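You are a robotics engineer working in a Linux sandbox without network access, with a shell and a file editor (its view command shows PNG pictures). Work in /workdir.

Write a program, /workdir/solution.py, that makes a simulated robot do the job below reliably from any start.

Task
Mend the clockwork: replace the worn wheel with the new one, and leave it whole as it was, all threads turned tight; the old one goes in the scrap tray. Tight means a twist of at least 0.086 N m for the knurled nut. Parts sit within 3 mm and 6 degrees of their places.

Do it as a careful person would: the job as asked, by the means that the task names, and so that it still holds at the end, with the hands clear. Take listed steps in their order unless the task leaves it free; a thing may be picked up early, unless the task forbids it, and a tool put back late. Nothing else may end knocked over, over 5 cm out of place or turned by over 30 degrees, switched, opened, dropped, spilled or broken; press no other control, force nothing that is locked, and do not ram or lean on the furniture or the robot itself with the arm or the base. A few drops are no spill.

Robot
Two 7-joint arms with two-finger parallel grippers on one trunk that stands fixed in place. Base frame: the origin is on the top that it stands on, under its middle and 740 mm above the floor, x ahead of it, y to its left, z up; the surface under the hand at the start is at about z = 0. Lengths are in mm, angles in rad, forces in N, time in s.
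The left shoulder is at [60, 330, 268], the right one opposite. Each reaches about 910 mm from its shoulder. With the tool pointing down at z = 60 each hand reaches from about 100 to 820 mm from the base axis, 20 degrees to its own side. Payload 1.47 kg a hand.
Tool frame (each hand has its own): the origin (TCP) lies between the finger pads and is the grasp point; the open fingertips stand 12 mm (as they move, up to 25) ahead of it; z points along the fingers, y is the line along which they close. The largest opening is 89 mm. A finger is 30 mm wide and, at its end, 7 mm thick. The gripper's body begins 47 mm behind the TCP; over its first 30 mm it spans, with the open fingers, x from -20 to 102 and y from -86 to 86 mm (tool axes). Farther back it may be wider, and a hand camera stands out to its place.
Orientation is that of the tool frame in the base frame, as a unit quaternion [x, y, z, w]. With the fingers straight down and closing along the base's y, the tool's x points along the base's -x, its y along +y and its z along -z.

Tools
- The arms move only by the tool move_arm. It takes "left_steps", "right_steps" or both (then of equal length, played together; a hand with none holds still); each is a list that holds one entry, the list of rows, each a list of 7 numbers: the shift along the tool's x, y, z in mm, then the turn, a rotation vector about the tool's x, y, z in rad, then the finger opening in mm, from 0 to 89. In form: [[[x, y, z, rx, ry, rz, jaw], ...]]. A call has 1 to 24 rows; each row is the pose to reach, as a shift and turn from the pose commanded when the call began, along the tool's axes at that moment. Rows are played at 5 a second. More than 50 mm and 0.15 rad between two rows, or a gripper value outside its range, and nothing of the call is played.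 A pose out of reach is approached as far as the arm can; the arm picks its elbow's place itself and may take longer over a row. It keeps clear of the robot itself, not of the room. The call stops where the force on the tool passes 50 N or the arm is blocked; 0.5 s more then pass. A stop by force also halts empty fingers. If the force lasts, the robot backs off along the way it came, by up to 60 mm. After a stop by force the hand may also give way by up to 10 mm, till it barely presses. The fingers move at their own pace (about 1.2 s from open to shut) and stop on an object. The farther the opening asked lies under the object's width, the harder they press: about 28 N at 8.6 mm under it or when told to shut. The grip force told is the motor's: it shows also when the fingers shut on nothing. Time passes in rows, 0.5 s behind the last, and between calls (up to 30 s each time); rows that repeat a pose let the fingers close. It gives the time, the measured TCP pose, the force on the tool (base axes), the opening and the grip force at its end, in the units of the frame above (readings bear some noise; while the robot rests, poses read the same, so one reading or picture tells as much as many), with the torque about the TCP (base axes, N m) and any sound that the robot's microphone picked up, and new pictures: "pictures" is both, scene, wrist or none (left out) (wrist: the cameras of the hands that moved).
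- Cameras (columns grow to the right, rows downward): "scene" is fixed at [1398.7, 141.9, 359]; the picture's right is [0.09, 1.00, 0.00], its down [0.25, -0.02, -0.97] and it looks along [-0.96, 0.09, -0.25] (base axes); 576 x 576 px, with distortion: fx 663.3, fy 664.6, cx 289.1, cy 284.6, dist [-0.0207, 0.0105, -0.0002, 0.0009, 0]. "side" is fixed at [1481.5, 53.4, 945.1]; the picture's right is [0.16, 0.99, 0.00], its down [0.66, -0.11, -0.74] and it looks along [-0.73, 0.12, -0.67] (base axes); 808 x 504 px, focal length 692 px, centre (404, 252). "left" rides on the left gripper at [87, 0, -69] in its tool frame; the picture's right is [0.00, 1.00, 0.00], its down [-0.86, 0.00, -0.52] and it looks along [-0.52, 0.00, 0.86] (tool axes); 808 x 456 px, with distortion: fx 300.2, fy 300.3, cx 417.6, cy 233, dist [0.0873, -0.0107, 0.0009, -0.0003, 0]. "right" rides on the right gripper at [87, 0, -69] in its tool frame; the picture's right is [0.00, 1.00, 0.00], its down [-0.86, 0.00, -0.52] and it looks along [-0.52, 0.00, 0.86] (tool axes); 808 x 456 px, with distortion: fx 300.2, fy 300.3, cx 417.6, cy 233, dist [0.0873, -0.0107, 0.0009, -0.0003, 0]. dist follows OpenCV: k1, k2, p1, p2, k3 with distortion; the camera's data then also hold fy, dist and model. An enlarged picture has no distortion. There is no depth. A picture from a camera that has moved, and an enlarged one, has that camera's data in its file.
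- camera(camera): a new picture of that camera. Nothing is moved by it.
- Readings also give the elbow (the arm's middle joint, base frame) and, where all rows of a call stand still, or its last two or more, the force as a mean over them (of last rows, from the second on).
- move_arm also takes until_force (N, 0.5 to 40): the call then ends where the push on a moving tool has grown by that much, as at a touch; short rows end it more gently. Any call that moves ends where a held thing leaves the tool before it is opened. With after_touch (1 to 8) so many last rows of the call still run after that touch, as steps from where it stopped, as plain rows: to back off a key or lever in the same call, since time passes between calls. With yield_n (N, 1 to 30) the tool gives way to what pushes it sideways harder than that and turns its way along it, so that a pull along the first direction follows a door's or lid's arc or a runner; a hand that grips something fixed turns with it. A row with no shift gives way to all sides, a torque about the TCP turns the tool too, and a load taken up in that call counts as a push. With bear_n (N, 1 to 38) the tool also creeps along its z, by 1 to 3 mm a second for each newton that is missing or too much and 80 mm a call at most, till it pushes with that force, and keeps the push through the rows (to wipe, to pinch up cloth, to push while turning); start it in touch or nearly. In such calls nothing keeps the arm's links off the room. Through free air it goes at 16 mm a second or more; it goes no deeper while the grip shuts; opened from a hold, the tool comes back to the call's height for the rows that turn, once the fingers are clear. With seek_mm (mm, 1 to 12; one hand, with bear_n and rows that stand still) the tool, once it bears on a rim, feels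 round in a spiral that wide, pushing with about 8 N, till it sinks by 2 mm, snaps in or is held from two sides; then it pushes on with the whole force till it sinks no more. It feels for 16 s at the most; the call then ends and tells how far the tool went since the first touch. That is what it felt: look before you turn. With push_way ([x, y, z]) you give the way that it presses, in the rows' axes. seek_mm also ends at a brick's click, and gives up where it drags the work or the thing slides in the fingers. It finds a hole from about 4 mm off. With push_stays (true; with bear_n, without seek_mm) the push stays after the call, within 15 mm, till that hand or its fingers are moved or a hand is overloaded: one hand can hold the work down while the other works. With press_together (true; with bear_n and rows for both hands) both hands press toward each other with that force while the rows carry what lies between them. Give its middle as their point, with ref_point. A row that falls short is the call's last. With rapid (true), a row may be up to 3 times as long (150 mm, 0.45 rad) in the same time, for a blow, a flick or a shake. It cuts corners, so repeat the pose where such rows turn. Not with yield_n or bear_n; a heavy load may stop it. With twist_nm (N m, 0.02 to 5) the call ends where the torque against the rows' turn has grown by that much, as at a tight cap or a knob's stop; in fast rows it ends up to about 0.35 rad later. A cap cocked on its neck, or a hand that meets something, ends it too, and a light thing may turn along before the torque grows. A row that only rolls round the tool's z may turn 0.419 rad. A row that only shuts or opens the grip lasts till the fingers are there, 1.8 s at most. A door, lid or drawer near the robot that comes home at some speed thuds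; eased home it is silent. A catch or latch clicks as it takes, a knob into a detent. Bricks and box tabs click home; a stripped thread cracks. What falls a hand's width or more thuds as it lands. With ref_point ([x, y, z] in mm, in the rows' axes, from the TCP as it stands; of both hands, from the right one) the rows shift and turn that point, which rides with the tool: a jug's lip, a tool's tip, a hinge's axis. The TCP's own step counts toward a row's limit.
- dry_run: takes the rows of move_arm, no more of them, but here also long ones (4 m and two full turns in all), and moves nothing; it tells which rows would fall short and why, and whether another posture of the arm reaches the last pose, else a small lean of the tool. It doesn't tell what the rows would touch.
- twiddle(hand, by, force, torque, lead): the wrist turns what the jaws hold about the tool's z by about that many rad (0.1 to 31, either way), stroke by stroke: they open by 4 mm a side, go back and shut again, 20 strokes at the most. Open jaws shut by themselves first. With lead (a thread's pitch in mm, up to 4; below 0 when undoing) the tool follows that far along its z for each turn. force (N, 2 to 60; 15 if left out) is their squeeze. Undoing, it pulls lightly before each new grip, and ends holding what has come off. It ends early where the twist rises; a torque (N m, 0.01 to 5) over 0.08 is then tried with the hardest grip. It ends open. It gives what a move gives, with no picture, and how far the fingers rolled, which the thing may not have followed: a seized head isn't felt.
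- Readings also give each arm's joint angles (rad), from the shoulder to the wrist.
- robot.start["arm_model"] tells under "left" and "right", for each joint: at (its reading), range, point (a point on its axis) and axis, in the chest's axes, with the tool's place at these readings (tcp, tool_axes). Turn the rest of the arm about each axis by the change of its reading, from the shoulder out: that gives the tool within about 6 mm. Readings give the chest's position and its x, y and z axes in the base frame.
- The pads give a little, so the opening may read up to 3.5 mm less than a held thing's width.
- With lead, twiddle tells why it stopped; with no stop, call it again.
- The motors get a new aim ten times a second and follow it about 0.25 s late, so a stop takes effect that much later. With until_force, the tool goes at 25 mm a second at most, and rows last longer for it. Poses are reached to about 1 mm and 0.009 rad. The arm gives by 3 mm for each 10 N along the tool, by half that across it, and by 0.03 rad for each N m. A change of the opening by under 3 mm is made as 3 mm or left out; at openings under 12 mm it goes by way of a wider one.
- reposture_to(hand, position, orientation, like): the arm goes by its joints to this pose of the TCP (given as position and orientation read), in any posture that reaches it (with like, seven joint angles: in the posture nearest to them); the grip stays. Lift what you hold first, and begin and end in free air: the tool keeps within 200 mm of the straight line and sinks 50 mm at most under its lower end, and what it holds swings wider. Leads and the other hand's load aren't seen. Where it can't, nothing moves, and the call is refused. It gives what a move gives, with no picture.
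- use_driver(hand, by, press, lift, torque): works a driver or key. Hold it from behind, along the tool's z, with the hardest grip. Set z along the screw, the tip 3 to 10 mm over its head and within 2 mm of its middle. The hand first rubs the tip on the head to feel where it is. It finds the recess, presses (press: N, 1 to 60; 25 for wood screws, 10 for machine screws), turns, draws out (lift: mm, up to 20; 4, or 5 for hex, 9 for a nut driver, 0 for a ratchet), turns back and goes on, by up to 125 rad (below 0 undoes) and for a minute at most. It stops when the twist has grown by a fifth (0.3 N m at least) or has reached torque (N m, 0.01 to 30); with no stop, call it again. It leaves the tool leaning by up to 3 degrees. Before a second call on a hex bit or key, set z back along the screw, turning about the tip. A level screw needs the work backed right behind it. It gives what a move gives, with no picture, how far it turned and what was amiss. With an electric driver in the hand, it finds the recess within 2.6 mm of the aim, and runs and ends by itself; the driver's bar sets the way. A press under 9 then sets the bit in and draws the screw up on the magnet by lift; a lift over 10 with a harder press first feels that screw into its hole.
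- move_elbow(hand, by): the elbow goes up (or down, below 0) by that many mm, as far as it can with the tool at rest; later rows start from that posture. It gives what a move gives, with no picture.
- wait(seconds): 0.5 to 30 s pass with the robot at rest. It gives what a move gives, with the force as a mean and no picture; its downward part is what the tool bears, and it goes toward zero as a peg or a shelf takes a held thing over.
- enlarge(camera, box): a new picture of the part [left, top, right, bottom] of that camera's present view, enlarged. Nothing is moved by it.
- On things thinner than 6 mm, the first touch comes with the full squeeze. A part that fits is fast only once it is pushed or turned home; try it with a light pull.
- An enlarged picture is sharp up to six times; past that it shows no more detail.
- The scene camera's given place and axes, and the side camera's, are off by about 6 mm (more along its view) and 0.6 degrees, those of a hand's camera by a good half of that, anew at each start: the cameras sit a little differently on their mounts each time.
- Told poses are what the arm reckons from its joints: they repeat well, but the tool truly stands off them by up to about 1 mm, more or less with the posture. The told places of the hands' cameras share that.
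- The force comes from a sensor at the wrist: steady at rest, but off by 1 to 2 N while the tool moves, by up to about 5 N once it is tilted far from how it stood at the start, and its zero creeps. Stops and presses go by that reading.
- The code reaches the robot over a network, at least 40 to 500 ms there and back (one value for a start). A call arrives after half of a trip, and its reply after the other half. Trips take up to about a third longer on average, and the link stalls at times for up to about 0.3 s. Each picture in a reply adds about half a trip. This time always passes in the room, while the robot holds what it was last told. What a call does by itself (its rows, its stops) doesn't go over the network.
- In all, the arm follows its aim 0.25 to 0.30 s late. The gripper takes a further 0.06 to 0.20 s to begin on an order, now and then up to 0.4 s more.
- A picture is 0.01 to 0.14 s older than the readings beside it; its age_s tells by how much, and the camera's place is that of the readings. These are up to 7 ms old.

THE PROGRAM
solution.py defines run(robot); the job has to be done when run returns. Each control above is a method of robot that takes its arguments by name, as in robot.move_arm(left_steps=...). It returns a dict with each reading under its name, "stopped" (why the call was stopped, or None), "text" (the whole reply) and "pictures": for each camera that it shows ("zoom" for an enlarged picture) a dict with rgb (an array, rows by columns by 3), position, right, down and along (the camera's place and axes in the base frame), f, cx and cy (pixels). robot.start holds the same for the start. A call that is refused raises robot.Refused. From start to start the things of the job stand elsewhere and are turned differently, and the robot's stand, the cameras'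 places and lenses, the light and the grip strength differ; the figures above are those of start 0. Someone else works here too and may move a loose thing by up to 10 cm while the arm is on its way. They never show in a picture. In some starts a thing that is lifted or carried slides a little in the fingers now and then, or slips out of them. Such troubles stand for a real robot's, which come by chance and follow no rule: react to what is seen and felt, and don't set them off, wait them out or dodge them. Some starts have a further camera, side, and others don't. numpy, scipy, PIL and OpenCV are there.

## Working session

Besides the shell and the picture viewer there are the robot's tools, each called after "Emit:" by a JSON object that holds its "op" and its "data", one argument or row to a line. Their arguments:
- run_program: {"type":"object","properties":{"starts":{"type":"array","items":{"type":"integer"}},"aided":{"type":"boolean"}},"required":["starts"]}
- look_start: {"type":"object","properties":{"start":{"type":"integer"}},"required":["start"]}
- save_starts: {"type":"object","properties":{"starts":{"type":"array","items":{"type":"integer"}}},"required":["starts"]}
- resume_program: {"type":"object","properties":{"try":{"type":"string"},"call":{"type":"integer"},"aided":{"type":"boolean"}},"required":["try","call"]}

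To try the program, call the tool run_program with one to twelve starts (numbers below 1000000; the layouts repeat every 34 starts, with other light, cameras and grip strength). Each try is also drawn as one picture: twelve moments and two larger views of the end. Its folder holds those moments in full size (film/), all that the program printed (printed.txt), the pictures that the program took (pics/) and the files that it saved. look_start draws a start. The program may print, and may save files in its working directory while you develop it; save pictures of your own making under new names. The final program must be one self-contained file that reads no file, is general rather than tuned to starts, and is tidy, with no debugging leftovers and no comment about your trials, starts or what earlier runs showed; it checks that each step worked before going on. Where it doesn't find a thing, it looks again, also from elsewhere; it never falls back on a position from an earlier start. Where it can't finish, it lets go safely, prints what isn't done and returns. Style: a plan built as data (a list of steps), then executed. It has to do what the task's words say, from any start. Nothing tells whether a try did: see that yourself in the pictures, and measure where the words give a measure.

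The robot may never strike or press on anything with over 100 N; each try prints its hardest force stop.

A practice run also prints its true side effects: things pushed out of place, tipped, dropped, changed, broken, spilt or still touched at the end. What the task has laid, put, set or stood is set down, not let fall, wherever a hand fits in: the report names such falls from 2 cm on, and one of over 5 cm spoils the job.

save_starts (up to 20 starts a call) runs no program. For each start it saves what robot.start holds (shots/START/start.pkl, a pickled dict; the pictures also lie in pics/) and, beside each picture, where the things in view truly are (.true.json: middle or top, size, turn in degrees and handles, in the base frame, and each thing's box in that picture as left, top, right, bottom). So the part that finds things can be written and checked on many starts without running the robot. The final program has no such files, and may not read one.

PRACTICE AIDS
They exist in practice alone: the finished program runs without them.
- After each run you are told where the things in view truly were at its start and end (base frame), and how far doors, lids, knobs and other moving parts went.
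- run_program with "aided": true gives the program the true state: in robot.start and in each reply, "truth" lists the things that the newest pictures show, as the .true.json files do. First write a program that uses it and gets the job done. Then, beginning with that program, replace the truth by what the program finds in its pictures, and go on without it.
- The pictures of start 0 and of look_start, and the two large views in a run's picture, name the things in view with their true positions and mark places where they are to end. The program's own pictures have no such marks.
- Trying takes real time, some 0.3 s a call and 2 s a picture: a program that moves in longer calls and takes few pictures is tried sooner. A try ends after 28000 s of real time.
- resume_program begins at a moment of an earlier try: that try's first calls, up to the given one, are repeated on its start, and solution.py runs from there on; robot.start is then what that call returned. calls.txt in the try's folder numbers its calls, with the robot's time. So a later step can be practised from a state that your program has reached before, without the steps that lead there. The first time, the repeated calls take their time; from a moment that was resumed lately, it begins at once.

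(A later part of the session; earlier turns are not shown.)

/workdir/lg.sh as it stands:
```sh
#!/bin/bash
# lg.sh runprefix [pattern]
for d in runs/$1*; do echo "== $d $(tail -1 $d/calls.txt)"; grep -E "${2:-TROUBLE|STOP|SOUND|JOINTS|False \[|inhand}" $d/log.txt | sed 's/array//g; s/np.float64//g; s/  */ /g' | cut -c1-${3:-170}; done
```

Emit:
{"op": "run_program", "data": {
  "starts": [102,100,109,115]
}}

```text
start 102: the program ran to its end; ended at 691 s after 330 calls; force stops 0; side effects: none; picture: runs/018_start102/film.png
truly, at the start (base frame, mm): barrel wheel middle [573.0, 212.0, 50.0], turned 45.0 degrees; six spoke wheel middle [598.0, 238.0, 53.0], turned 45.0 degrees; escape wheel middle [643.0, 282.0, 60.0], turned 45.0 degrees; new wheel middle [518.0, -35.0, 21.0], turned -85.0 degrees; movement bridge middle [605.0, 244.0, 85.0], turned 45.0 degrees; knurled nut middle [539.0, 179.0, 98.0], turned 45.0 degrees; knurled nut middle [670.0, 309.0, 98.0], turned 45.0 degrees; worn wheel middle [621.0, 261.0, 57.0], turned 45.0 degrees; scrap tray top [803.0, 258.0, 16.0], turned 45.0 degrees; clock leaflet middle [479.0, 473.0, 133.0], turned 34.0 degrees; clockwork middle [605.0, 244.0, 55.0], turned 45.0 degrees; green project board middle [647.0, 202.0, 16.0], turned 45.0 degrees
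truly, at the end (base frame, mm): barrel wheel middle [572.0, 214.0, 50.0], turned 45.0 degrees; six spoke wheel middle [598.0, 239.0, 53.0], turned 45.0 degrees; escape wheel middle [643.0, 283.0, 60.0], turned 46.0 degrees; new wheel middle [622.0, 262.0, 57.0], turned -83.0 degrees; movement bridge middle [604.0, 246.0, 84.0], turned 44.0 degrees; knurled nut middle [539.0, 181.0, 98.0], turned 78.0 degrees; knurled nut middle [670.0, 310.0, 98.0], turned 82.0 degrees; worn wheel middle [771.0, 260.0, 32.0], turned 9.0 degrees; scrap tray top [803.0, 258.0, 16.0], turned 45.0 degrees; clockwork middle [604.0, 245.0, 55.0], turned 45.0 degrees; green project board middle [647.0, 202.0, 16.0], turned 45.0 degrees; scrap tray middle [803.0, 258.0, 23.0], turned 45.0 degrees; clock leaflet middle [479.0, 473.0, 133.0], turned 34.0 degrees
The clockwork is mended.

start 100: the program ran to its end; ended at 726 s after 350 calls; force stops 0; side effects: none; picture: runs/018_start100/film.png
truly, at the start (base frame, mm): barrel wheel middle [537.0, 247.0, 50.0], turned 45.0 degrees; six spoke wheel middle [563.0, 273.0, 53.0], turned 45.0 degrees; escape wheel middle [607.0, 317.0, 60.0], turned 45.0 degrees; new wheel middle [552.0, 122.0, 33.0], turned 81.0 degrees; movement bridge middle [569.0, 279.0, 85.0], turned 45.0 degrees; knurled nut middle [504.0, 214.0, 98.0], turned 45.0 degrees; knurled nut middle [634.0, 344.0, 98.0], turned 45.0 degrees; worn wheel middle [586.0, 296.0, 57.0], turned 45.0 degrees; scrap tray top [700.0, 208.0, 16.0], turned -162.0 degrees; clock leaflet middle [404.0, 444.0, 82.0], turned 51.0 degrees; clockwork middle [569.0, 279.0, 55.0], turned 45.0 degrees; green project board middle [612.0, 237.0, 16.0], turned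 45.0 degrees
truly, at the end (base frame, mm): barrel wheel middle [537.0, 249.0, 50.0], turned 45.0 degrees; six spoke wheel middle [562.0, 275.0, 53.0], turned 45.0 degrees; escape wheel middle [607.0, 319.0, 60.0], turned 46.0 degrees; new wheel middle [586.0, 298.0, 57.0], turned 82.0 degrees; movement bridge middle [569.0, 281.0, 84.0], turned 45.0 degrees; knurled nut middle [504.0, 216.0, 98.0], turned 78.0 degrees; knurled nut middle [634.0, 346.0, 98.0], turned 80.0 degrees; worn wheel middle [689.0, 209.0, 37.0], turned 0.0 degrees; scrap tray top [700.0, 208.0, 16.0], turned -162.0 degrees; scrap tray middle [700.0, 208.0, 23.0], turned -162.0 degrees; clockwork middle [569.0, 281.0, 55.0], turned 45.0 degrees; green project board middle [612.0, 237.0, 16.0], turned 45.0 degrees; clock leaflet middle [404.0, 445.0, 82.0], turned 51.0 degrees
The clockwork is mended.

start 109: the program ran to its end; ended at 423 s after 200 calls; force stops 0; side effects: none; picture: runs/018_start109/film.png
truly, at the start (base frame, mm): barrel wheel middle [396.0, 248.0, 50.0], turned 45.0 degrees; six spoke wheel middle [421.0, 273.0, 53.0], turned 45.0 degrees; escape wheel middle [466.0, 318.0, 60.0], turned 45.0 degrees; new wheel middle [458.0, 103.0, 33.0], turned 38.0 degrees; movement bridge middle [428.0, 279.0, 85.0], turned 45.0 degrees; knurled nut middle [363.0, 214.0, 98.0], turned 45.0 degrees; knurled nut middle [493.0, 344.0, 98.0], turned 45.0 degrees; worn wheel middle [445.0, 296.0, 57.0], turned 45.0 degrees; scrap tray top [626.0, 294.0, 16.0], turned 45.0 degrees; clock leaflet middle [326.0, 507.0, 133.0], turned 37.0 degrees; clockwork middle [428.0, 279.0, 55.0], turned 45.0 degrees; green project board middle [470.0, 237.0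, 16.0], turned 45.0 degrees; scrap tray middle [626.0, 294.0, 23.0], turned 45.0 degrees
truly, at the end (base frame, mm): barrel wheel middle [396.0, 248.0, 50.0], turned 45.0 degrees; six spoke wheel middle [421.0, 273.0, 53.0], turned 45.0 degrees; escape wheel middle [522.0, 232.0, 36.0], turned 45.0 degrees; new wheel middle [455.0, 76.0, 33.0], turned -68.0 degrees; movement bridge middle [259.0, 74.0, 6.0], turned -45.0 degrees; knurled nut middle [459.0, 191.0, 24.0], turned -155.0 degrees; knurled nut middle [547.0, 256.0, 20.0], turned 95.0 degrees; worn wheel middle [612.0, 292.0, 37.0], turned 0.0 degrees; scrap tray top [626.0, 294.0, 16.0], turned 45.0 degrees; clockwork middle [428.0, 280.0, 55.0], turned 45.0 degrees; green project board middle [470.0, 237.0, 16.0], turned 45.0 degrees; scrap tray middle [626.0, 294.0, 23.0], turned 45.0 degrees; clock leaflet middle [326.0, 507.0, 133.0], turned 37.0 degrees
fit the new wheel: the new wheel is not to be found
fit the new wheel: the new wheel is not to be found
fit the new wheel: the new wheel is not to be found
Not done: fit the new wheel; refit the escape wheel; refit the bridge; screw the far nut tight; screw the near nut tight; take the hand clear

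start 115: the program ran to its end; ended at 811 s after 372 calls; force stops 0; side effects: none; picture: runs/018_start115/film.png
truly, at the start (base frame, mm): barrel wheel middle [537.0, 247.0, 50.0], turned 45.0 degrees; six spoke wheel middle [563.0, 273.0, 53.0], turned 45.0 degrees; escape wheel middle [607.0, 317.0, 60.0], turned 45.0 degrees; new wheel middle [436.0, 180.0, 33.0], turned 90.0 degrees; movement bridge middle [569.0, 279.0, 85.0], turned 45.0 degrees; knurled nut middle [504.0, 214.0, 98.0], turned 45.0 degrees; knurled nut middle [634.0, 344.0, 98.0], turned 45.0 degrees; worn wheel middle [586.0, 296.0, 57.0], turned 45.0 degrees; scrap tray top [767.0, 293.0, 16.0], turned 45.0 degrees; clock leaflet middle [381.0, 457.0, 133.0], turned 58.0 degrees; clockwork middle [569.0, 279.0, 55.0], turned 45.0 degrees
truly, at the end (base frame, mm): barrel wheel middle [537.0, 248.0, 50.0], turned 45.0 degrees; six spoke wheel middle [563.0, 274.0, 53.0], turned 45.0 degrees; escape wheel middle [607.0, 318.0, 60.0], turned 45.0 degrees; new wheel middle [586.0, 297.0, 57.0], turned 90.0 degrees; movement bridge middle [569.0, 281.0, 84.0], turned 45.0 degrees; knurled nut middle [504.0, 215.0, 98.0], turned 80.0 degrees; knurled nut middle [634.0, 345.0, 98.0], turned 79.0 degrees; worn wheel middle [754.0, 294.0, 37.0], turned 1.0 degrees; scrap tray top [767.0, 293.0, 16.0], turned 45.0 degrees; clockwork middle [569.0, 280.0, 55.0], turned 45.0 degrees; green project board middle [612.0, 237.0, 16.0], turned 45.0 degrees; scrap tray middle [767.0, 293.0, 23.0], turned 45.0 degrees; clock leaflet middle [381.0, 457.0, 133.0], turned 58.0 degrees
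fit the new wheel: the new wheel does not go on
The clockwork is mended.
```

```bash
cd /workdir; ./lg.sh 018
```

```text
== runs/018_start100 350 725.5 s move_arm
 185 378.4 inhand [-0.91 0.33 14.6 ]
 189 384.2 inhand [-0.55 0.67 14.6 ]
 208 413.0 inhand [-0.36 0.22 14.5 ]
 229 445.9 inhand [-0.26 0.22 18. ]
 249 473.9 inhand [-0.8 0.31 13. ]
 254 481.0 inhand [-1.58 0.07 13. ]
 258 486.4 inhand [-1.46 0.36 13. ]
 262 491.6 inhand [-1.7 0.44 13. ]
 266 496.6 inhand [-0.79 0.29 13. ]
 311 614.2 inhand [-0.9 0.06 12.3 ]
 316 622.0 inhand [-1.79 0.08 12.3 ]
== runs/018_start102 330 690.9 s move_arm
 186 375.2 inhand [ 0.01 0.01 14.2 ]
 205 401.9 inhand [ 0.01 0.41 14.2 ]
 226 434.5 inhand [-0.36 -0.13 17.9 ]
 245 459.1 inhand [-0.16 0.22 12.4 ]
 250 466.2 inhand [-0.1 0.05 12.4 ]
 295 583.8 inhand [-1.21 0.15 12.6 ]
== runs/018_start109 200 423.1 s enlarge
 177 390.0 pinpoint new wheel False [458.46 103.48 53. ]
 180 393.8 pinpoint new wheel False [218.82 127.95 41. ]
 182 395.9 pinpoint new wheel False [324.95 20.28 41. ]
 182 395.9 TROUBLE Trouble('the new wheel is not to be found') p [325.8 20.1 156.3] e [ 0.68 -0.14 0.24] F [0.1 0.1 0.1] Tz 0.0 w 23.1
 186 403.8 pinpoint new wheel False [475.51 127.02 53. ]
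 188 406.5 pinpoint new wheel False [218.34 128.11 41. ]
 190 408.6 pinpoint new wheel False [325.05 19.13 41. ]
 190 408.6 TROUBLE Trouble('the new wheel is not to be found') p [325.5 19. 156.1] e [ 0.36 -0.1 0.08] F [0.2 0.3 0.3] Tz 0.01 w 23.1
 194 416.6 pinpoint new wheel False [465.3 100.73 53. ]
 196 419.2 pinpoint new wheel False [218.9 127.85 41. ]
 198 421.3 pinpoint new wheel False [324.81 20.05 41. ]
 200 423.0 pinpoint new wheel False [281.17 63.93 41. ]
 200 423.0 TROUBLE Trouble('the new wheel is not to be found') p [280.6 64.2 156.2] e [-0.45 0.22 0.16] F [0.1 0. 0.4] Tz 0.0 w 23.1
== runs/018_start115 372 811.4 s move_arm
 188 408.6 inhand [-0.91 -0.07 14.7 ]
 193 418.5 inhand [-0.91 0.06 14.7 ]
 198 426.9 inhand [-0.75 0.21 14.7 ]
 203 434.9 inhand [-0.52 0.2 14.7 ]
 207 440.4 inhand [-0.74 0.15 14.7 ]
 211 446.4 inhand [-0.54 -0.19 14.7 ]
 215 452.0 inhand [-0.67 -0.16 14.7 ]
 219 457.6 inhand [-0.33 -0.13 14.7 ]
 224 466.4 TROUBLE Trouble('the new wheel does not go on') p [584. 293.6 145.8] e [ 0.17 -0.1 -0.16] F [ 0. -0.5 -1.3] Tz -0.01 w 12.9
 227 467.8 inhand [-0.53 0.29 14.7 ]
 247 499.1 inhand [-0.04 0.15 14.6 ]
 268 535.4 inhand [-1.04 0.22 17.9 ]
 287 563.6 inhand [-0.21 0.09 12.6 ]
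 292 571.8 inhand [-0.55 -0.01 12.6 ]
 337 698.8 inhand [-0.65 -0.09 12.6 ]
```

```bash
cd /workdir; show(){ awk -v a=$2 -v b=$3 '$1>=a && $1<=b' runs/$1/log.txt | sed 's/array//g; s/np.float64//g; s/  */ /g' | cut -c1-150; }; echo 109; show 018_start109 55 72;  show 018_start109 172 200 | grep -v pinpoint; echo 115; show 018_start115 180 235
```

```text
109
 55 129.4 roll False yaw 45 p [363.2 214.9 123.3] e [0.34 0.37 0.27] F [-0.2 0.5 0.7] Tz -0.01 w 23.7 c [-92.39 -1.04 123.03]
 56 130.7 feel to 129.0 True p [363.2 214.9 123.2] e [0.34 0.37 0. ] F [-0.3 0.3 0.4] Tz 0.0 w 23.7
 59 138.2 roll False yaw 45 p [363.3 214.8 123.5] e [0.45 0.23 0.09] F [-0.1 -0.1 0.6] Tz -0.01 w 23.1 c [-92.4 -1.04 123.41]
 60 140.3 feel to 129.4 False p [362.8 215. 129. ] e [-0.05 0.43 -0.41] F [-0.1 0.2 0. ] Tz -0.01 w 23.1
 64 148.5 feel to 49.5 False p [459.4 168.8 50.1] e [ 0. -0.27 0.6 ] F [ 0. 0.1 -0.3] Tz 0.0 w 23.7
 65 150.6 feel to 36.5 True p [459.7 169.2 45.7] e [0.3 0.13 0. ] F [-0.2 0.1 0.8] Tz 0.0 w 23.7
 65 150.6 lower near nut True [ -55.71 -101.37 28. ] p [459.7 169.2 45.7] e [0.3 0.13 0. ] F [-0.2 0.1 0.8] Tz 0.0 w 23.7
 67 153.3 RELEASE near nut loose
 72 162.2 clock [427.85 280.36] 44.67
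 175 388.3 rings 0.68
 175 388.3 sight (([-102.57, -147.35, 53. ]), ([ 1.57, -0.8 , -0. ]), (44.7))
 177 390.0 rings 0.04
 177 390.0 sight None
 180 393.8 rings 0.38
 180 393.8 sight None
 182 395.9 rings 0.31
 182 395.9 sight None
 182 395.9 TROUBLE Trouble('the new wheel is not to be found') p [325.8 20.1 156.3] e [ 0.68 -0.14 0.24] F [0.1 0.1 0.1] Tz 0.0 w 23.1
 186 403.8 rings 0.28
 186 403.8 sight None
 188 406.5 rings 0.38
 188 406.5 sight None
 190 408.6 rings 0.31
 190 408.6 sight None
 190 408.6 TROUBLE Trouble('the new wheel is not to be found') p [325.5 19. 156.1] e [ 0.36 -0.1 0.08] F [0.2 0.3 0.3] Tz 0.01 w 23.1
 194 416.6 rings 0.27
 194 416.6 sight None
 196 419.2 rings 0.37
 196 419.2 sight None
 198 421.3 rings 0.31
 198 421.3 sight None
 200 423.0 rings 0.38
 200 423.0 sight None
 200 423.0 TROUBLE Trouble('the new wheel is not to be found') p [280.6 64.2 156.2] e [-0.45 0.22 0.16] F [0.1 0. 0.4] Tz 0.0 w 23.1
115
 181 399.2 feel to 67.5 False p [435.3 179. 67.5] e [0.41 0.04 0. ] F [-0.1 -0.7 -0.3] Tz -0.01 w 23.2
 182 400.9 grip p [435.4 179. 67.7] e [0.51 0.04 0.2 ] F [ 0.1 -0.6 -0.1] Tz -0.01 w 12.9 gf 26.9
 187 408.6 clock [568.57 278.79] 44.75
 188 408.6 rings 0.80
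 188 408.6 sight (([ 18.09, -0.1 , 152.6 ]), ([-0.7 , -0.58, 0. ]), (44.6))
 188 408.6 inhand [-0.91 -0.07 14.7 ]
 190 414.2 feel to 133.0 False p [586.4 295.5 132.7] e [-0. -0.71 -0.3 ] F [ 0.1 -0.6 -0.9] Tz -0.01 w 12.9
 191 416.4 feel to 95.5 True p [586.1 295. 120.1] e [-0.3 -1.21 0. ] F [-0.7 -0.9 -0.8] Tz -0.01 w 12.9
 193 418.5 rings 0.81
 193 418.5 sight (([ 24.09, -0.42, 132.2 ]), ([-0.61, -0.68, 0. ]), (44.7))
 193 418.5 inhand [-0.91 0.06 14.7 ]
 195 423.0 feel to 133.0 False p [586.5 295.9 133.1] e [ 0.21 -0.41 0.1 ] F [ 0. -0.5 -1.1] Tz -0.01 w 12.9
 196 424.9 feel to 95.5 True p [586.7 295.8 123.1] e [ 0.41 -0.51 0. ] F [-0.3 -0.8 -0.8] Tz 0.0 w 12.9
 198 426.9 rings 0.81
 198 426.9 sight (([ 23.68, -0.16, 131.8 ]), ([-0.39, -0.68, 0. ]), (44.7))
 198 426.9 inhand [-0.75 0.21 14.7 ]
 200 431.4 feel to 133.0 False p [587.4 296.9 133.1] e [ 0.35 -0.51 0.1 ] F [-0.2 -0.9 -0.9] Tz 0.0 w 12.9
 201 433.1 feel to 95.5 True p [587.2 296.4 127.8] e [ 0.15 -1.01 0. ] F [-0.1 -1. -1. ] Tz 0.0 w 12.9
 203 434.9 rings 0.76
 203 434.9 sight (([ 26.04, -0.27, 132. ]), ([-0.23, -0.5 , -0. ]), (44.7))
 203 434.9 inhand [-0.52 0.2 14.7 ]
 205 439.0 feel to 133.0 True p [585.7 295. 139.5] e [ 0.99 -0.1 0. ] F [ 0.3 -0.6 -0.2] Tz -0.01 w 12.9
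 207 440.4 rings 0.75
 207 440.4 sight (([ 22.22, 0.04, 131.3 ]), ([-0.42, -0.63, 0. ]), (44.6))
 207 440.4 inhand [-0.74 0.15 14.7 ]
 209 445.0 feel to 133.0 True p [585.3 296.5 136.6] e [ 0.35 -0.95 0. ] F [ 0. -0.9 -1.3] Tz -0.01 w 13.2
 211 446.4 rings 0.81
 211 446.4 sight (([ 24.11, 1.02, 131.7 ]), ([-0.52, -0.25, 0. ]), (45.0))
 211 446.4 inhand [-0.54 -0.19 14.7 ]
 213 450.6 feel to 133.0 True p [587.9 294.6 139.3] e [ 0.66 -0.38 0. ] F [ 0.2 -0.5 -0.1] Tz 0.0 w 12.9
 215 452.0 rings 0.80
 215 452.0 sight (([ 24. , -1.98, 131.7 ]), ([-0.58, -0.36, -0. ]), (45.0))
 215 452.0 inhand [-0.67 -0.16 14.7 ]
 217 456.2 feel to 133.0 True p [588.8 298.3 139. ] e [0.51 0.02 0. ] F [ 0. -0.3 -0.5] Tz -0.01 w 12.9
 219 457.6 rings 0.78
 219 457.6 sight (([ 27.45, -0.13, 131.5 ]), ([-0.33, -0.14, 0. ]), (44.5))
 219 457.6 inhand [-0.33 -0.13 14.7 ]
 223 465.0 feel to 133.0 True p [584.7 293.6 139.5] e [ 0.92 -0.12 0. ] F [ 0.5 -0.6 -0.1] Tz 0.0 w 12.9
 224 466.4 TROUBLE Trouble('the new wheel does not go on') p [584. 293.6 145.8] e [ 0.17 -0.1 -0.16] F [ 0. -0.5 -1.3] Tz -0.01 w 12.9
 226 467.8 clock [568.61 278.57] 44.79
 227 467.8 rings 0.78
 227 467.8 sight (([ 18.75, 0.17, 153.2 ]), ([-0.17, -0.58, 0. ]), (44.5))
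 227 467.8 inhand [-0.53 0.29 14.7 ]
 229 473.5 feel to 133.0 False p [585.9 295.8 133.2] e [ 0.14 -0.16 0.2 ] F [ 1.2 -0.4 -0.6] Tz 0.0 w 12.9
 230 476.9 feel to 95.5 False p [585.7 295.2 94.9] e [-0.06 -0.76 -0.6 ] F [-0.8 -3.5 -0.7] Tz -0.01 w 12.9
 231 479.0 feel to 88.5 True p [585.5 295.1 91.3] e [-0.26 -0.86 0. ] F [-0.3 -1.8 0. ] Tz 0.0 w 12.9
 233 482.0 RELEASE new wheel seated
```

```bash
cd /workdir; show(){ awk -v a=$2 -v b=$3 '$1>=a && $1<=b' runs/$1/log.txt | sed 's/array//g; s/np.float64//g; s/  */ /g' | cut -c1-150; }; echo 100; show 018_start100 183 195 | grep -v -e rings -e sight; show 018_start100 244 274| grep -v -e rings -e sight; show 018_start100 308 324| grep -v -e rings -e sight; ls runs/018_start109/pics | grep png | tail -22 | tr '\n' ' '
```

```text
100
 184 378.4 clock [568.71 278.7 ] 44.98
 185 378.4 inhand [-0.91 0.33 14.6 ]
 187 383.0 feel to 133.0 True p [586.4 297.1 139.6] e [0.35 0.42 0. ] F [-0.2 0.4 0.7] Tz 0.03 w 12.7
 189 384.2 inhand [-0.55 0.67 14.6 ]
 191 388.2 feel to 133.0 False p [585.8 296. 132.6] e [ 0.22 -0.54 -0.4 ] F [-0.1 0.3 -0.4] Tz 0.01 w 12.7
 192 391.4 feel to 95.5 False p [585.5 295.9 95.6] e [-0.08 -0.64 0.1 ] F [-1.4 -2.1 0.7] Tz 0.01 w 12.7
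 193 393.4 feel to 88.5 True p [585.4 296. 91.3] e [-0.18 -0.54 0. ] F [-1. -0.5 0.6] Tz 0.01 w 12.7
 195 395.8 RELEASE new wheel seated
 244 467.1 grip p [401.6 94.6 29. ] e [ 0.53 -0.37 0.5 ] F [-0.1 0.4 0.7] Tz 0.0 w 23.2 gf 23.9
 248 473.9 clock [568.62 278.99] 44.93
 249 473.9 inhand [-0.8 0.31 13. ]
 252 479.8 feel to 118.5 True p [633.6 344.1 125. ] e [-0.46 -0.76 0. ] F [-1.1 -1.9 -0.6] Tz 0.01 w 23.2
 254 481.0 inhand [-1.58 0.07 13. ]
 256 485.2 feel to 118.5 True p [635.3 345.1 126.3] e [ 0.58 -0.2 0. ] F [-0.5 0.2 0.7] Tz 0.01 w 23.2
 258 486.4 inhand [-1.46 0.36 13. ]
 260 490.5 feel to 118.5 True p [635.9 346. 126.5] e [ 0.38 -0.3 0. ] F [-0.1 0.4 0.8] Tz 0.0 w 23.2
 262 491.6 inhand [-1.7 0.44 13. ]
 264 495.4 feel to 118.5 True p [633.8 344.4 125.4] e [ 0.19 -0.11 0. ] F [-0.4 0.5 -0.1] Tz 0.01 w 23.2
 266 496.6 inhand [-0.79 0.29 13. ]
 268 501.0 feel to 118.5 True p [633.5 345.6 123.9] e [ 0.39 -0.18 0. ] F [ 1.2 -0.2 -1.8] Tz -0.01 w 23.7
 269 503.2 roll False yaw -125 p [633.1 345.2 123.5] e [-0.01 -0.58 -0.02] F [ 0.7 0.3 -1.6] Tz 0.02 w 23.7 c [ 92.88 1.72 123.52]
 271 509.7 roll False yaw -125 p [633. 345.1 123.5] e [-0.16 -0.7 0.36] F [-1.4 -1.6 0.8] Tz 0.02 w 23.2 c [ 92.71 1.71 123.14]
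 273 516.2 roll False yaw -125 p [633. 345.2 123.4] e [-0.05 -0.48 0.63] F [-0.4 0.2 0.3] Tz 0.02 w 23.7 c [ 92.7 1.74 122.77]
 310 614.2 clock [568.33 280.36] 45.27
 311 614.2 inhand [-0.9 0.06 12.3 ]
 314 620.8 feel to 118.5 True p [503.8 215.4 124.8] e [-0.34 -0.21 0. ] F [0.1 0.5 0. ] Tz 0.01 w 23.2
 316 622.0 inhand [-1.79 0.08 12.3 ]
 318 626.5 feel to 118.5 True p [504.5 216.4 123.2] e [-0.27 0.04 0. ] F [-0.4 0.1 -0.3] Tz 0.01 w 23.2
 319 628.7 roll False yaw -125 p [503.4 214.9 122.6] e [-1.37 -1.46 -0.22] F [-4.7 -2.5 1.7] Tz 0.03 w 23.2 c [-90.61 0.25 122.82]
 321 635.7 roll False yaw -125 p [503.4 214.9 122.5] e [-0.99 -1.26 0.06] F [-4.1 -2.8 1.9] Tz 0.0 w 23.7 c [-91. 0.32 122.44]
 323 642.7 roll False yaw -125 p [503.2 214.9 121.7] e [-0.87 -1.03 -0.37] F [-1.3 -2.1 0.7] Tz 0.03 w 23.7 c [-91.19 0.28 122.07]
097_zoom.png 154_left.png 157_left.png 173_left.png 175_left.png 192_left.png 194_left.png 202_left.png 210_left.png 213_zoom.png 215_zoom.png 218_zoom.png 220_zoom.png 222_left.png 224_zoom.png 226_zoom.png 228_zoom.png 231_left.png 233_zoom.png 235_zoom.png 237_zoom.png 239_zoom.png 
```

```bash
cd /workdir && cat src/a_sight.py
```

```text
"""Mend the clockwork: swap its worn wheel for the new one, with the left hand.

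Lengths are in mm and angles in degrees. Places on the work are given in the
clockwork's frame: u runs along its bridge, v across it and away from the free
side of the board, z up from the table.
"""
from dataclasses import dataclass

import cv2
import numpy as np
from scipy.optimize import least_squares
from scipy.spatial.transform import Rotation

UP = np.array([0.0, 0.0, 1.0])

# The things on the table: half sizes and heights.
BOARD, BOARD_RIM, BOARD_TOP = np.array([220.0, 130.0]), 5.0, 12.0
BOARD_GREEN = np.array([76.0, 100.0, 80.0])
PLINTH = np.array([115.0, 50.0])
PLATE, PLATE_CORNER, PLATE_TOP = np.array([106.0, 40.0]), 12.0, 36.0
TRAY, TRAY_RIM, TRAY_FLOOR = np.array([55.0, 50.0]), 34.0, 16.0
JEWELS, JEWEL_TOP = np.array([-45.0, -15.0, 15.0, 45.0]), 90.5
PITCH = 0.8


@dataclass(frozen=True)
class Kind:
    """The make of a part. It is handled by the middle of its top."""
    height: float
    seat: float  # height of its top in the clockwork
    entry: float  # height of the pin's tip that it goes over
    width: float  # between the pads
    depth: float  # of its top beyond the TCP, when held
    rings: tuple = ()  # radii of the round edges on its top
    radius: float = 0.0  # of its widest face ...
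    face: float = 0.0  # ... and that face's height
    colour: str = 'brass'
    room: tuple = (30, 42)  # half the space that it and the fingers need
    turns: tuple = (0,)  # the ways that it may be set aside


NUT = Kind(16, 106, 97, 23.5, 12.5, (2.8,), 12, 16, 'grey', (26, 45))
WHEEL = Kind(41, 77, 84.5, 12.8, 14.5, (3.0, 6.1), 22.5, 29)
ESCAPE = Kind(48, 84, 84.5, 12.8, 14.5, (3.0, 6.1), 18.5, 36)
BRIDGE = Kind(11, 90, 97, 20, 18, room=(114, 42), turns=(0, -90))


@dataclass
class Part:
    name: str
    kind: Kind
    u: float  # its place along the clockwork
    state: str = 'seated'  # or 'held', 'loose', 'lost', 'scrapped'
    top: np.ndarray = None  # where it stands when loose
    yaw: float = 0.0
    depth: float = 0.0  # of its top beyond the TCP, as it was gripped


# ---------------------------------------------------------------- geometry

def turn_about(axis, degrees):
    return Rotation.from_rotvec(np.radians(degrees) * np.asarray(axis, float)).as_matrix()


def pointing_down(yaw):
    """The tool's axes with the fingers down and the camera's side towards yaw."""
    return turn_about(UP, yaw) @ np.diag([1.0, -1.0, -1.0])


def bearing(vector):
    return np.degrees(np.arctan2(vector[1], vector[0]))


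def wrap(angle, period=360.0):
    return (angle + period / 2) % period - period / 2


def level_with(point, z):
    return np.array([point[0], point[1], z])


def apart(a, b):
    """The distance of two points, seen from above."""
    return float(np.hypot(a[0] - b[0], a[1] - b[1]))


class Frame:
    """A level frame on the table, its u axis along yaw."""

    def __init__(self, origin, yaw=0.0):
        self.origin, self.yaw, self.axes = level_with(origin, 0.0), yaw, turn_about(UP, yaw)

    def at(self, u, v, z):
        return self.origin + np.stack(np.broadcast_arrays(u, v, z), -1) @ self.axes.T

    def of(self, points):
        return (points - self.origin) @ self.axes

    def beyond(self, points, half):
        """How far points lie outside a rectangle about the origin; below 0 inside."""
        return (np.abs(self.of(points)[..., :2]) - half).max(-1)


# ------------------------------------------------------------------- sight

class View:
    """A picture with its camera, corrected for the camera's mount and colour cast."""

    def __init__(self, picture, mount=np.zeros(6), gains=np.ones(3)):
        self.picture = picture
        self.rgb = (picture['rgb'] * gains).astype(np.float32)
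        self.lens = np.array([[picture['f'], 0, picture['cx']],
                              [0, picture.get('fy', picture['f']), picture['cy']], [0, 0, 1.0]])
        self.dist = np.array(picture.get('dist', np.zeros(5)), float)
        self.remount(mount)

    def remount(self, mount):
        told = np.column_stack([self.picture[axis] for axis in ('right', 'down', 'along')])
        self.eye = self.picture['position'] + told @ mount[:3]
        self.axes = told @ Rotation.from_rotvec(mount[3:]).as_matrix()
        return self

    def pixels(self, points):
        local = (points - self.eye) @ self.axes
        x, y = np.moveaxis(local[..., :2] / np.maximum(local[..., 2:], 1e-3), -1, 0)
        x, y = np.clip(x, -1.6, 1.6), np.clip(y, -1.2, 1.2)
        k1, k2, p1, p2, k3 = self.dist
        rr = x * x + y * y
        gain = 1 + rr * (k1 + rr * (k2 + rr * k3))
        bent = np.stack([x * gain + 2 * p1 * x * y + p2 * (rr + 2 * x * x),
                         y * gain + 2 * p2 * x * y + p1 * (rr + 2 * y * y)], -1)
        return bent * np.diag(self.lens)[:2] + self.lens[:2, 2]

    def on_plane(self, pixels, z):
        flat = cv2.undistortPoints(np.reshape(pixels, (-1, 1, 2)).astype(float), self.lens, self.dist)
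        rays = np.c_[flat.reshape(-1, 2), np.ones(len(flat))] @ self.axes.T
        return self.eye + rays * ((z - self.eye[2]) / rays[:, 2:])

    def slide_to(self, point, z):
        """Where the line of sight through a point crosses the height z."""
        return self.eye + (point - self.eye) * (z - self.eye[2]) / (point[2] - self.eye[2])

    def sample(self, points):
        where = self.pixels(points).astype(np.float32)
        return Colours(cv2.remap(self.rgb, where[..., 0], where[..., 1], cv2.INTER_LINEAR))


class Colours:
    """What the pixels of a picture are made of, going by their hue."""

    def __init__(self, rgb):
        self.rgb = rgb
        red, green, blue = np.moveaxis(cv2.GaussianBlur(rgb, (0, 0), 0.8), -1, 0)
        total = red + green + blue + 20
        self.seen = rgb.sum(-1) > 0
        self.light = (red + green + blue) / 3
        self.yellowness = (red + green - 2 * blue) / total
        self.redness = (red - green) / total
        self.purpleness = (red + blue - 2 * green) / total
        self.green = (self.redness < -0.025) & (self.purpleness < -0.075)
        self.crimson = self.purpleness > 0.13
        self.brass = (self.yellowness > 0.43) & (self.purpleness < 0.03)
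        self.wood = (np.abs(self.yellowness - 0.32) < 0.11) & (np.abs(self.redness - 0.08) < 0.07)
        self.grey = self.seen & (np.abs(self.yellowness) < 0.13) & (np.abs(self.purpleness) < 0.06)


class Chart:
    """A picture redrawn from above, as if all that it shows lay at the height z."""

    def __init__(self, view, frame, z, half, res):
        self.frame, self.res = frame, res
        u, v = np.meshgrid(*[np.arange(-int(h / res), int(h / res) + 1) * res for h in half])
        self.points = frame.at(u, v, float(z))
        self.colours = view.sample(self.points)

    def grid(self, radius):
        steps = np.arange(-int(radius / self.res) - 1, int(radius / self.res) + 2) * self.res
        return np.meshgrid(steps, steps)

    def match(self, values, kernel):
        return cv2.filter2D(values.astype(np.float32), -1, kernel.astype(np.float32),
                            borderType=cv2.BORDER_CONSTANT)

    def peak(self, score):
        row, column = np.unravel_index(score.argmax(), score.shape)
        near = np.s_[max(row - 3, 0):row + 4, max(column - 3, 0):column + 4]
        weight = np.maximum(score[near] - score.max() + 0.15 * abs(score.max()), 0) + 1e-9
        return (self.points[near] * weight[..., None]).sum((0, 1)) / weight.sum(), float(score.max())

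    def find_box(self, evidence, half, band, turns):
        """The rectangle with most evidence just inside its outline and least just outside."""
        u, v = self.grid(np.hypot(*(half + band)))
        grid, found = np.dstack([u, v, 0 * u]), []
        for turn in turns:
            beyond = Frame((0, 0), turn).beyond(grid, half)
            kernel = -np.sign(beyond) * (np.abs(beyond) < band)
            centre, score = self.peak(self.match(evidence, kernel / np.abs(kernel).sum()))
            found.append((Frame(centre, self.frame.yaw + turn), score))
        return max(found, key=lambda box: box[1])


def green_points(view):
    """Points of the table's reach, at the board's height, that are seen as green."""
    chart = Chart(view, Frame((550, 150)), BOARD_TOP, (500, 550), 2.0)
    green = cv2.morphologyEx(chart.colours.green.astype(np.uint8), cv2.MORPH_OPEN, np.ones((5, 5)))
    return chart.points[green > 0]


def find_board(view):
    points = green_points(view)
    if len(points) < 5000:
        return None
    centre, size, turn = cv2.minAreaRect(points[:, :2].astype(np.float32))
    if size[0] < size[1]:
        size, turn = size[::-1], turn + 90
    fits = np.abs(np.array(size) / 2 - (BOARD - BOARD_RIM)).max() < 12
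    return Frame(centre, turn) if fits else None


def board_gains(view):
    """The colour gains that give the board its known green."""
    gains = BOARD_GREEN / np.median(view.sample(green_points(view)[::20, None]).rgb[:, 0], axis=0)
    return gains / gains.mean()


def find_plate(view, board):
    """The clockwork's frame, roughly, from its brass plate anywhere on the board."""
    chart = Chart(view, board, PLATE_TOP, BOARD + 80, 2.0)
    evidence = chart.colours.brass * 1.0 - chart.colours.grey
    plate, score = chart.find_box(evidence, PLATE, 5, np.arange(-45, 45, 1.5))
    if score < 0.25:
        return None
    return plate if plate.of(board.origin)[1] < 0 else Frame(plate.origin, plate.yaw + 180)


def plate_outline():
    """Points along the plate's rounded outline, and the way out at each."""
    straight = PLATE - PLATE_CORNER
    corners = straight * [[1, 1], [-1, 1], [-1, -1], [1, -1]]
    cores, turns = [], []
    for side, corner in enumerate(corners):
        count = 90 if side % 2 == 0 else 55
        cores += [corner] * 18 + list(np.linspace(corner, corners[(side + 1) % 4], count))
        turns += list(90 * side + np.linspace(0, 90, 18)) + [90 * side + 90] * count
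    normal = np.c_[np.cos(np.radians(turns)), np.sin(np.radians(turns))]
    return cores + PLATE_CORNER * normal, normal


def fit_plate(view, clock):
    """The clockwork's frame, exactly, from the plate's edges near where they should be."""
    outline, normal = plate_outline()
    offsets = np.arange(-9, 9.01, 0.2)
    for reach in (6.0, 2.0):
        probes = outline[:, None] + offsets[:, None] * normal[:, None]
        colours = view.sample(clock.at(probes[..., 0], probes[..., 1], PLATE_TOP))
        warmth = colours.rgb[..., 0] - colours.rgb[..., 2]
        found = []
        for index, (line, yellow) in enumerate(zip(warmth, colours.yellowness)):
            edge = (yellow[:-24] > 0.38) & (np.abs(yellow[24:]) < 0.15) & colours.seen[index, 24:]
            edge &= np.abs(offsets[12:-12]) < reach
            if edge.any():
                at = int(np.median(np.flatnonzero(edge)))
                part = line[at:at + 25]
                brass = np.clip((part - part[-4:].mean()) / max(part[:4].mean() - part[-4:].mean(), 1), 0, 1)
                found.append((index, offsets[at] + 0.2 * (brass.sum() - 0.5)))
        if len(found) < 40:
            return None
        index, offset = np.array(found).T
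        at, way = outline[index.astype(int)], normal[index.astype(int)]
        model = np.c_[way, (at[:, 0] * way[:, 1] - at[:, 1] * way[:, 0]) / 100]
        fit = least_squares(lambda x: model @ x - offset, np.zeros(3), loss='cauchy', f_scale=0.4)
        clock = Frame(clock.at(fit.x[0], fit.x[1], 0.0), clock.yaw + np.degrees(fit.x[2] / 100))
    agreeing = model[np.abs(fit.fun) < 0.7]
    return clock if np.linalg.eigvalsh(agreeing.T @ agreeing).min() > 6 else None


def find_tray(view, near, reach):
    chart = Chart(view, Frame(near), TRAY_RIM, (reach + 80, reach + 80), 2.5)
    colours = chart.colours
    tray, score = chart.find_box(colours.crimson * 1.0 - (colours.green | colours.wood), TRAY, 16, range(0, 180, 5))
    return tray if score > 0.35 else None


def find_jewels(view, near, yaw, reach):
    """The pixels of the bridge's jewels and their places along it; an inner one may be hidden."""
    crimson = Colours(view.rgb).crimson.astype(np.uint8)
    dots = []
    for contour in cv2.findContours(crimson, cv2.RETR_EXTERNAL, cv2.CHAIN_APPROX_NONE)[0]:
        hull = cv2.convexHull(contour)
        centre, radius = cv2.minEnclosingCircle(view.on_plane(hull, near[2])[:, :2].astype(np.float32))
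        moments = cv2.moments(hull)
        if 1.2 < radius < 5.5 and moments['m00'] >= 1 and apart(centre, near) < reach + JEWELS[-1]:
            dots.append((moments['m10'] / moments['m00'], moments['m01'] / moments['m00']))
    if len(dots) < 3:
        return None
    points = view.on_plane(np.array(dots), near[2])
    for first in points:
        for last in points:
            if abs(apart(first, last) - np.ptp(JEWELS)) < 12 and abs(wrap(bearing(last - first) - yaw)) <= 90:
                gaps = np.linalg.norm(np.linspace(first, last, 4)[:, None] - points, axis=2)
                shown = gaps.min(1) < 2.5
                if shown.sum() >= 3:
                    return np.array(dots)[gaps.argmin(1)][shown], JEWELS[shown]
    return None


def find_rings(view, near, radii, reach):
    """The centre of concentric level edges of these radii, and how well they show (up to 1)."""
    chart = Chart(view, Frame(near), near[2], (reach + max(radii) + 1,) * 2, 0.2)
    shade = cv2.GaussianBlur(np.log(chart.colours.rgb + 25), (0, 0), 1.0)
    along_v, along_u = np.gradient(shade, axis=(0, 1))
    slope = along_u + 1j * along_v
    edges = (slope ** 2).sum(-1) / ((np.abs(slope) ** 2).sum(-1) + 0.06 ** 2)
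    u, v = chart.grid(max(radii) + 0.6)
    rings = [np.exp(-0.5 * ((np.hypot(u, v) - radius) / chart.res) ** 2) for radius in radii]
    kernel = np.mean([ring / ring.sum() for ring in rings], axis=0) * np.exp(2j * np.arctan2(v, u))
    return chart.peak(chart.match(edges.real, kernel.real) + chart.match(edges.imag, kernel.imag))


def fit_mount(sightings, clock):
    """The camera's true seat on the hand, from the jewels as seen in several views."""
    def misfit(x):
        bridge = Frame(x[6:8], x[8])
        gaps = [view.remount(x[:6]).on_plane(pixels, JEWEL_TOP) - bridge.at(along, 0.0, JEWEL_TOP)
                for view, pixels, along in sightings]
        return np.r_[np.vstack(gaps).ravel(), x[:3] / 30, x[3:6] / 0.05]

    fit = least_squares(misfit, np.r_[np.zeros(6), clock.origin[:2], clock.yaw], x_scale='jac')
    return (fit.x[:6], Frame(fit.x[6:8], fit.x[8])) if np.abs(fit.fun).max() < 1.0 else None


class Ground:
    """The table about the clockwork, as one wide picture shows it."""

    def __init__(self, view, board, clock):
        self.view, self.board, self.clock = view, board, clock
        area = Frame(clock.at(-110, -95, 0), clock.yaw), (420, 180)
        self.low = Chart(view, area[0], BOARD_TOP / 2, area[1], 2.0)
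        self.high = Chart(view, area[0], TRAY_RIM, area[1], 2.0)
        low, high = self.low.colours, self.high.colours
        edge = board.beyond(self.low.points, BOARD)
        table = (edge > 4) & low.wood
        table &= low.light > 0.45 * np.median(low.light[table])
        bare = (table | (edge < -BOARD_RIM) & low.green) & ~high.brass & ~high.crimson
        self.cluttered = cv2.morphologyEx((~bare).astype(np.uint8), cv2.MORPH_OPEN, np.ones((2, 2)))
        self.cluttered[clock.beyond(self.low.points, PLINTH) < 2] = 1

    def level(self, point):
        return BOARD_TOP if self.board.beyond(point, BOARD) < 0 else 0.0

    def clutter_about(self, half, turn):
        """For each place, how much clutter lies in a rectangle about it."""
        u, v = self.low.grid(np.hypot(*half))
        box = Frame((0, 0), turn).beyond(np.dstack([u, v, 0 * u]), half) < 0
        return box.sum() - self.low.match(1 - self.cluttered, box)

    def free_spot(self, kind, near, shoulder):
        """The nearest place, and a yaw, with room for the part and for the hand."""
        points, spots = self.low.points, []
        u, v, _ = np.moveaxis(self.clock.of(points), -1, 0)
        reach = np.linalg.norm(points[..., :2] - shoulder[:2], axis=-1)
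        handy = (v < -100) | (v < -10) & (u < -220)
        handy &= (reach > 280) & (reach < 660) & (np.linalg.norm(points, axis=-1) > 240)
        for turn in kind.turns:
            free = points[handy & (self.clutter_about(np.array(kind.room), turn) < 0.5)]
            spots += [(spot, self.clock.yaw + turn) for spot in free]
        return min(spots, key=lambda spot: apart(spot[0], near), default=None)

    def likely_places(self, kind):
        """The tops of whatever looks like a part of this kind, the likeliest first."""
        if kind is BRIDGE:
            near = level_with(self.board.origin, kind.height + BOARD_TOP / 2)
            jewels = find_jewels(self.view, near, self.clock.yaw, 500)
            return [] if jewels is None else [self.view.on_plane(jewels[0][[0, -1]], near[2]).mean(0)]
        chart = Chart(self.view, self.low.frame, kind.face + BOARD_TOP / 2, (420, 180), 1.0)
        radius = np.hypot(*chart.grid(kind.radius + 8))
        rim = (radius < kind.radius - 1) & (radius > kind.radius - 6)
        around = (radius > kind.radius + 3) & (radius < kind.radius + 8)
        score = chart.match(getattr(chart.colours, kind.colour), rim / rim.sum() - around / around.sum())
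        score[(self.clock.beyond(chart.points, PLINTH) < 5) | (self.clock.of(chart.points)[..., 1] > 55)] = 0
        places = []
        while len(places) < 4:
            place, best = chart.peak(score)
            if best < 0.3:
                break
            places.append(level_with(place, self.level(place) + kind.height))
            score[np.linalg.norm(chart.points - place, axis=-1) < 1.5 * kind.radius] = 0
        return places
```

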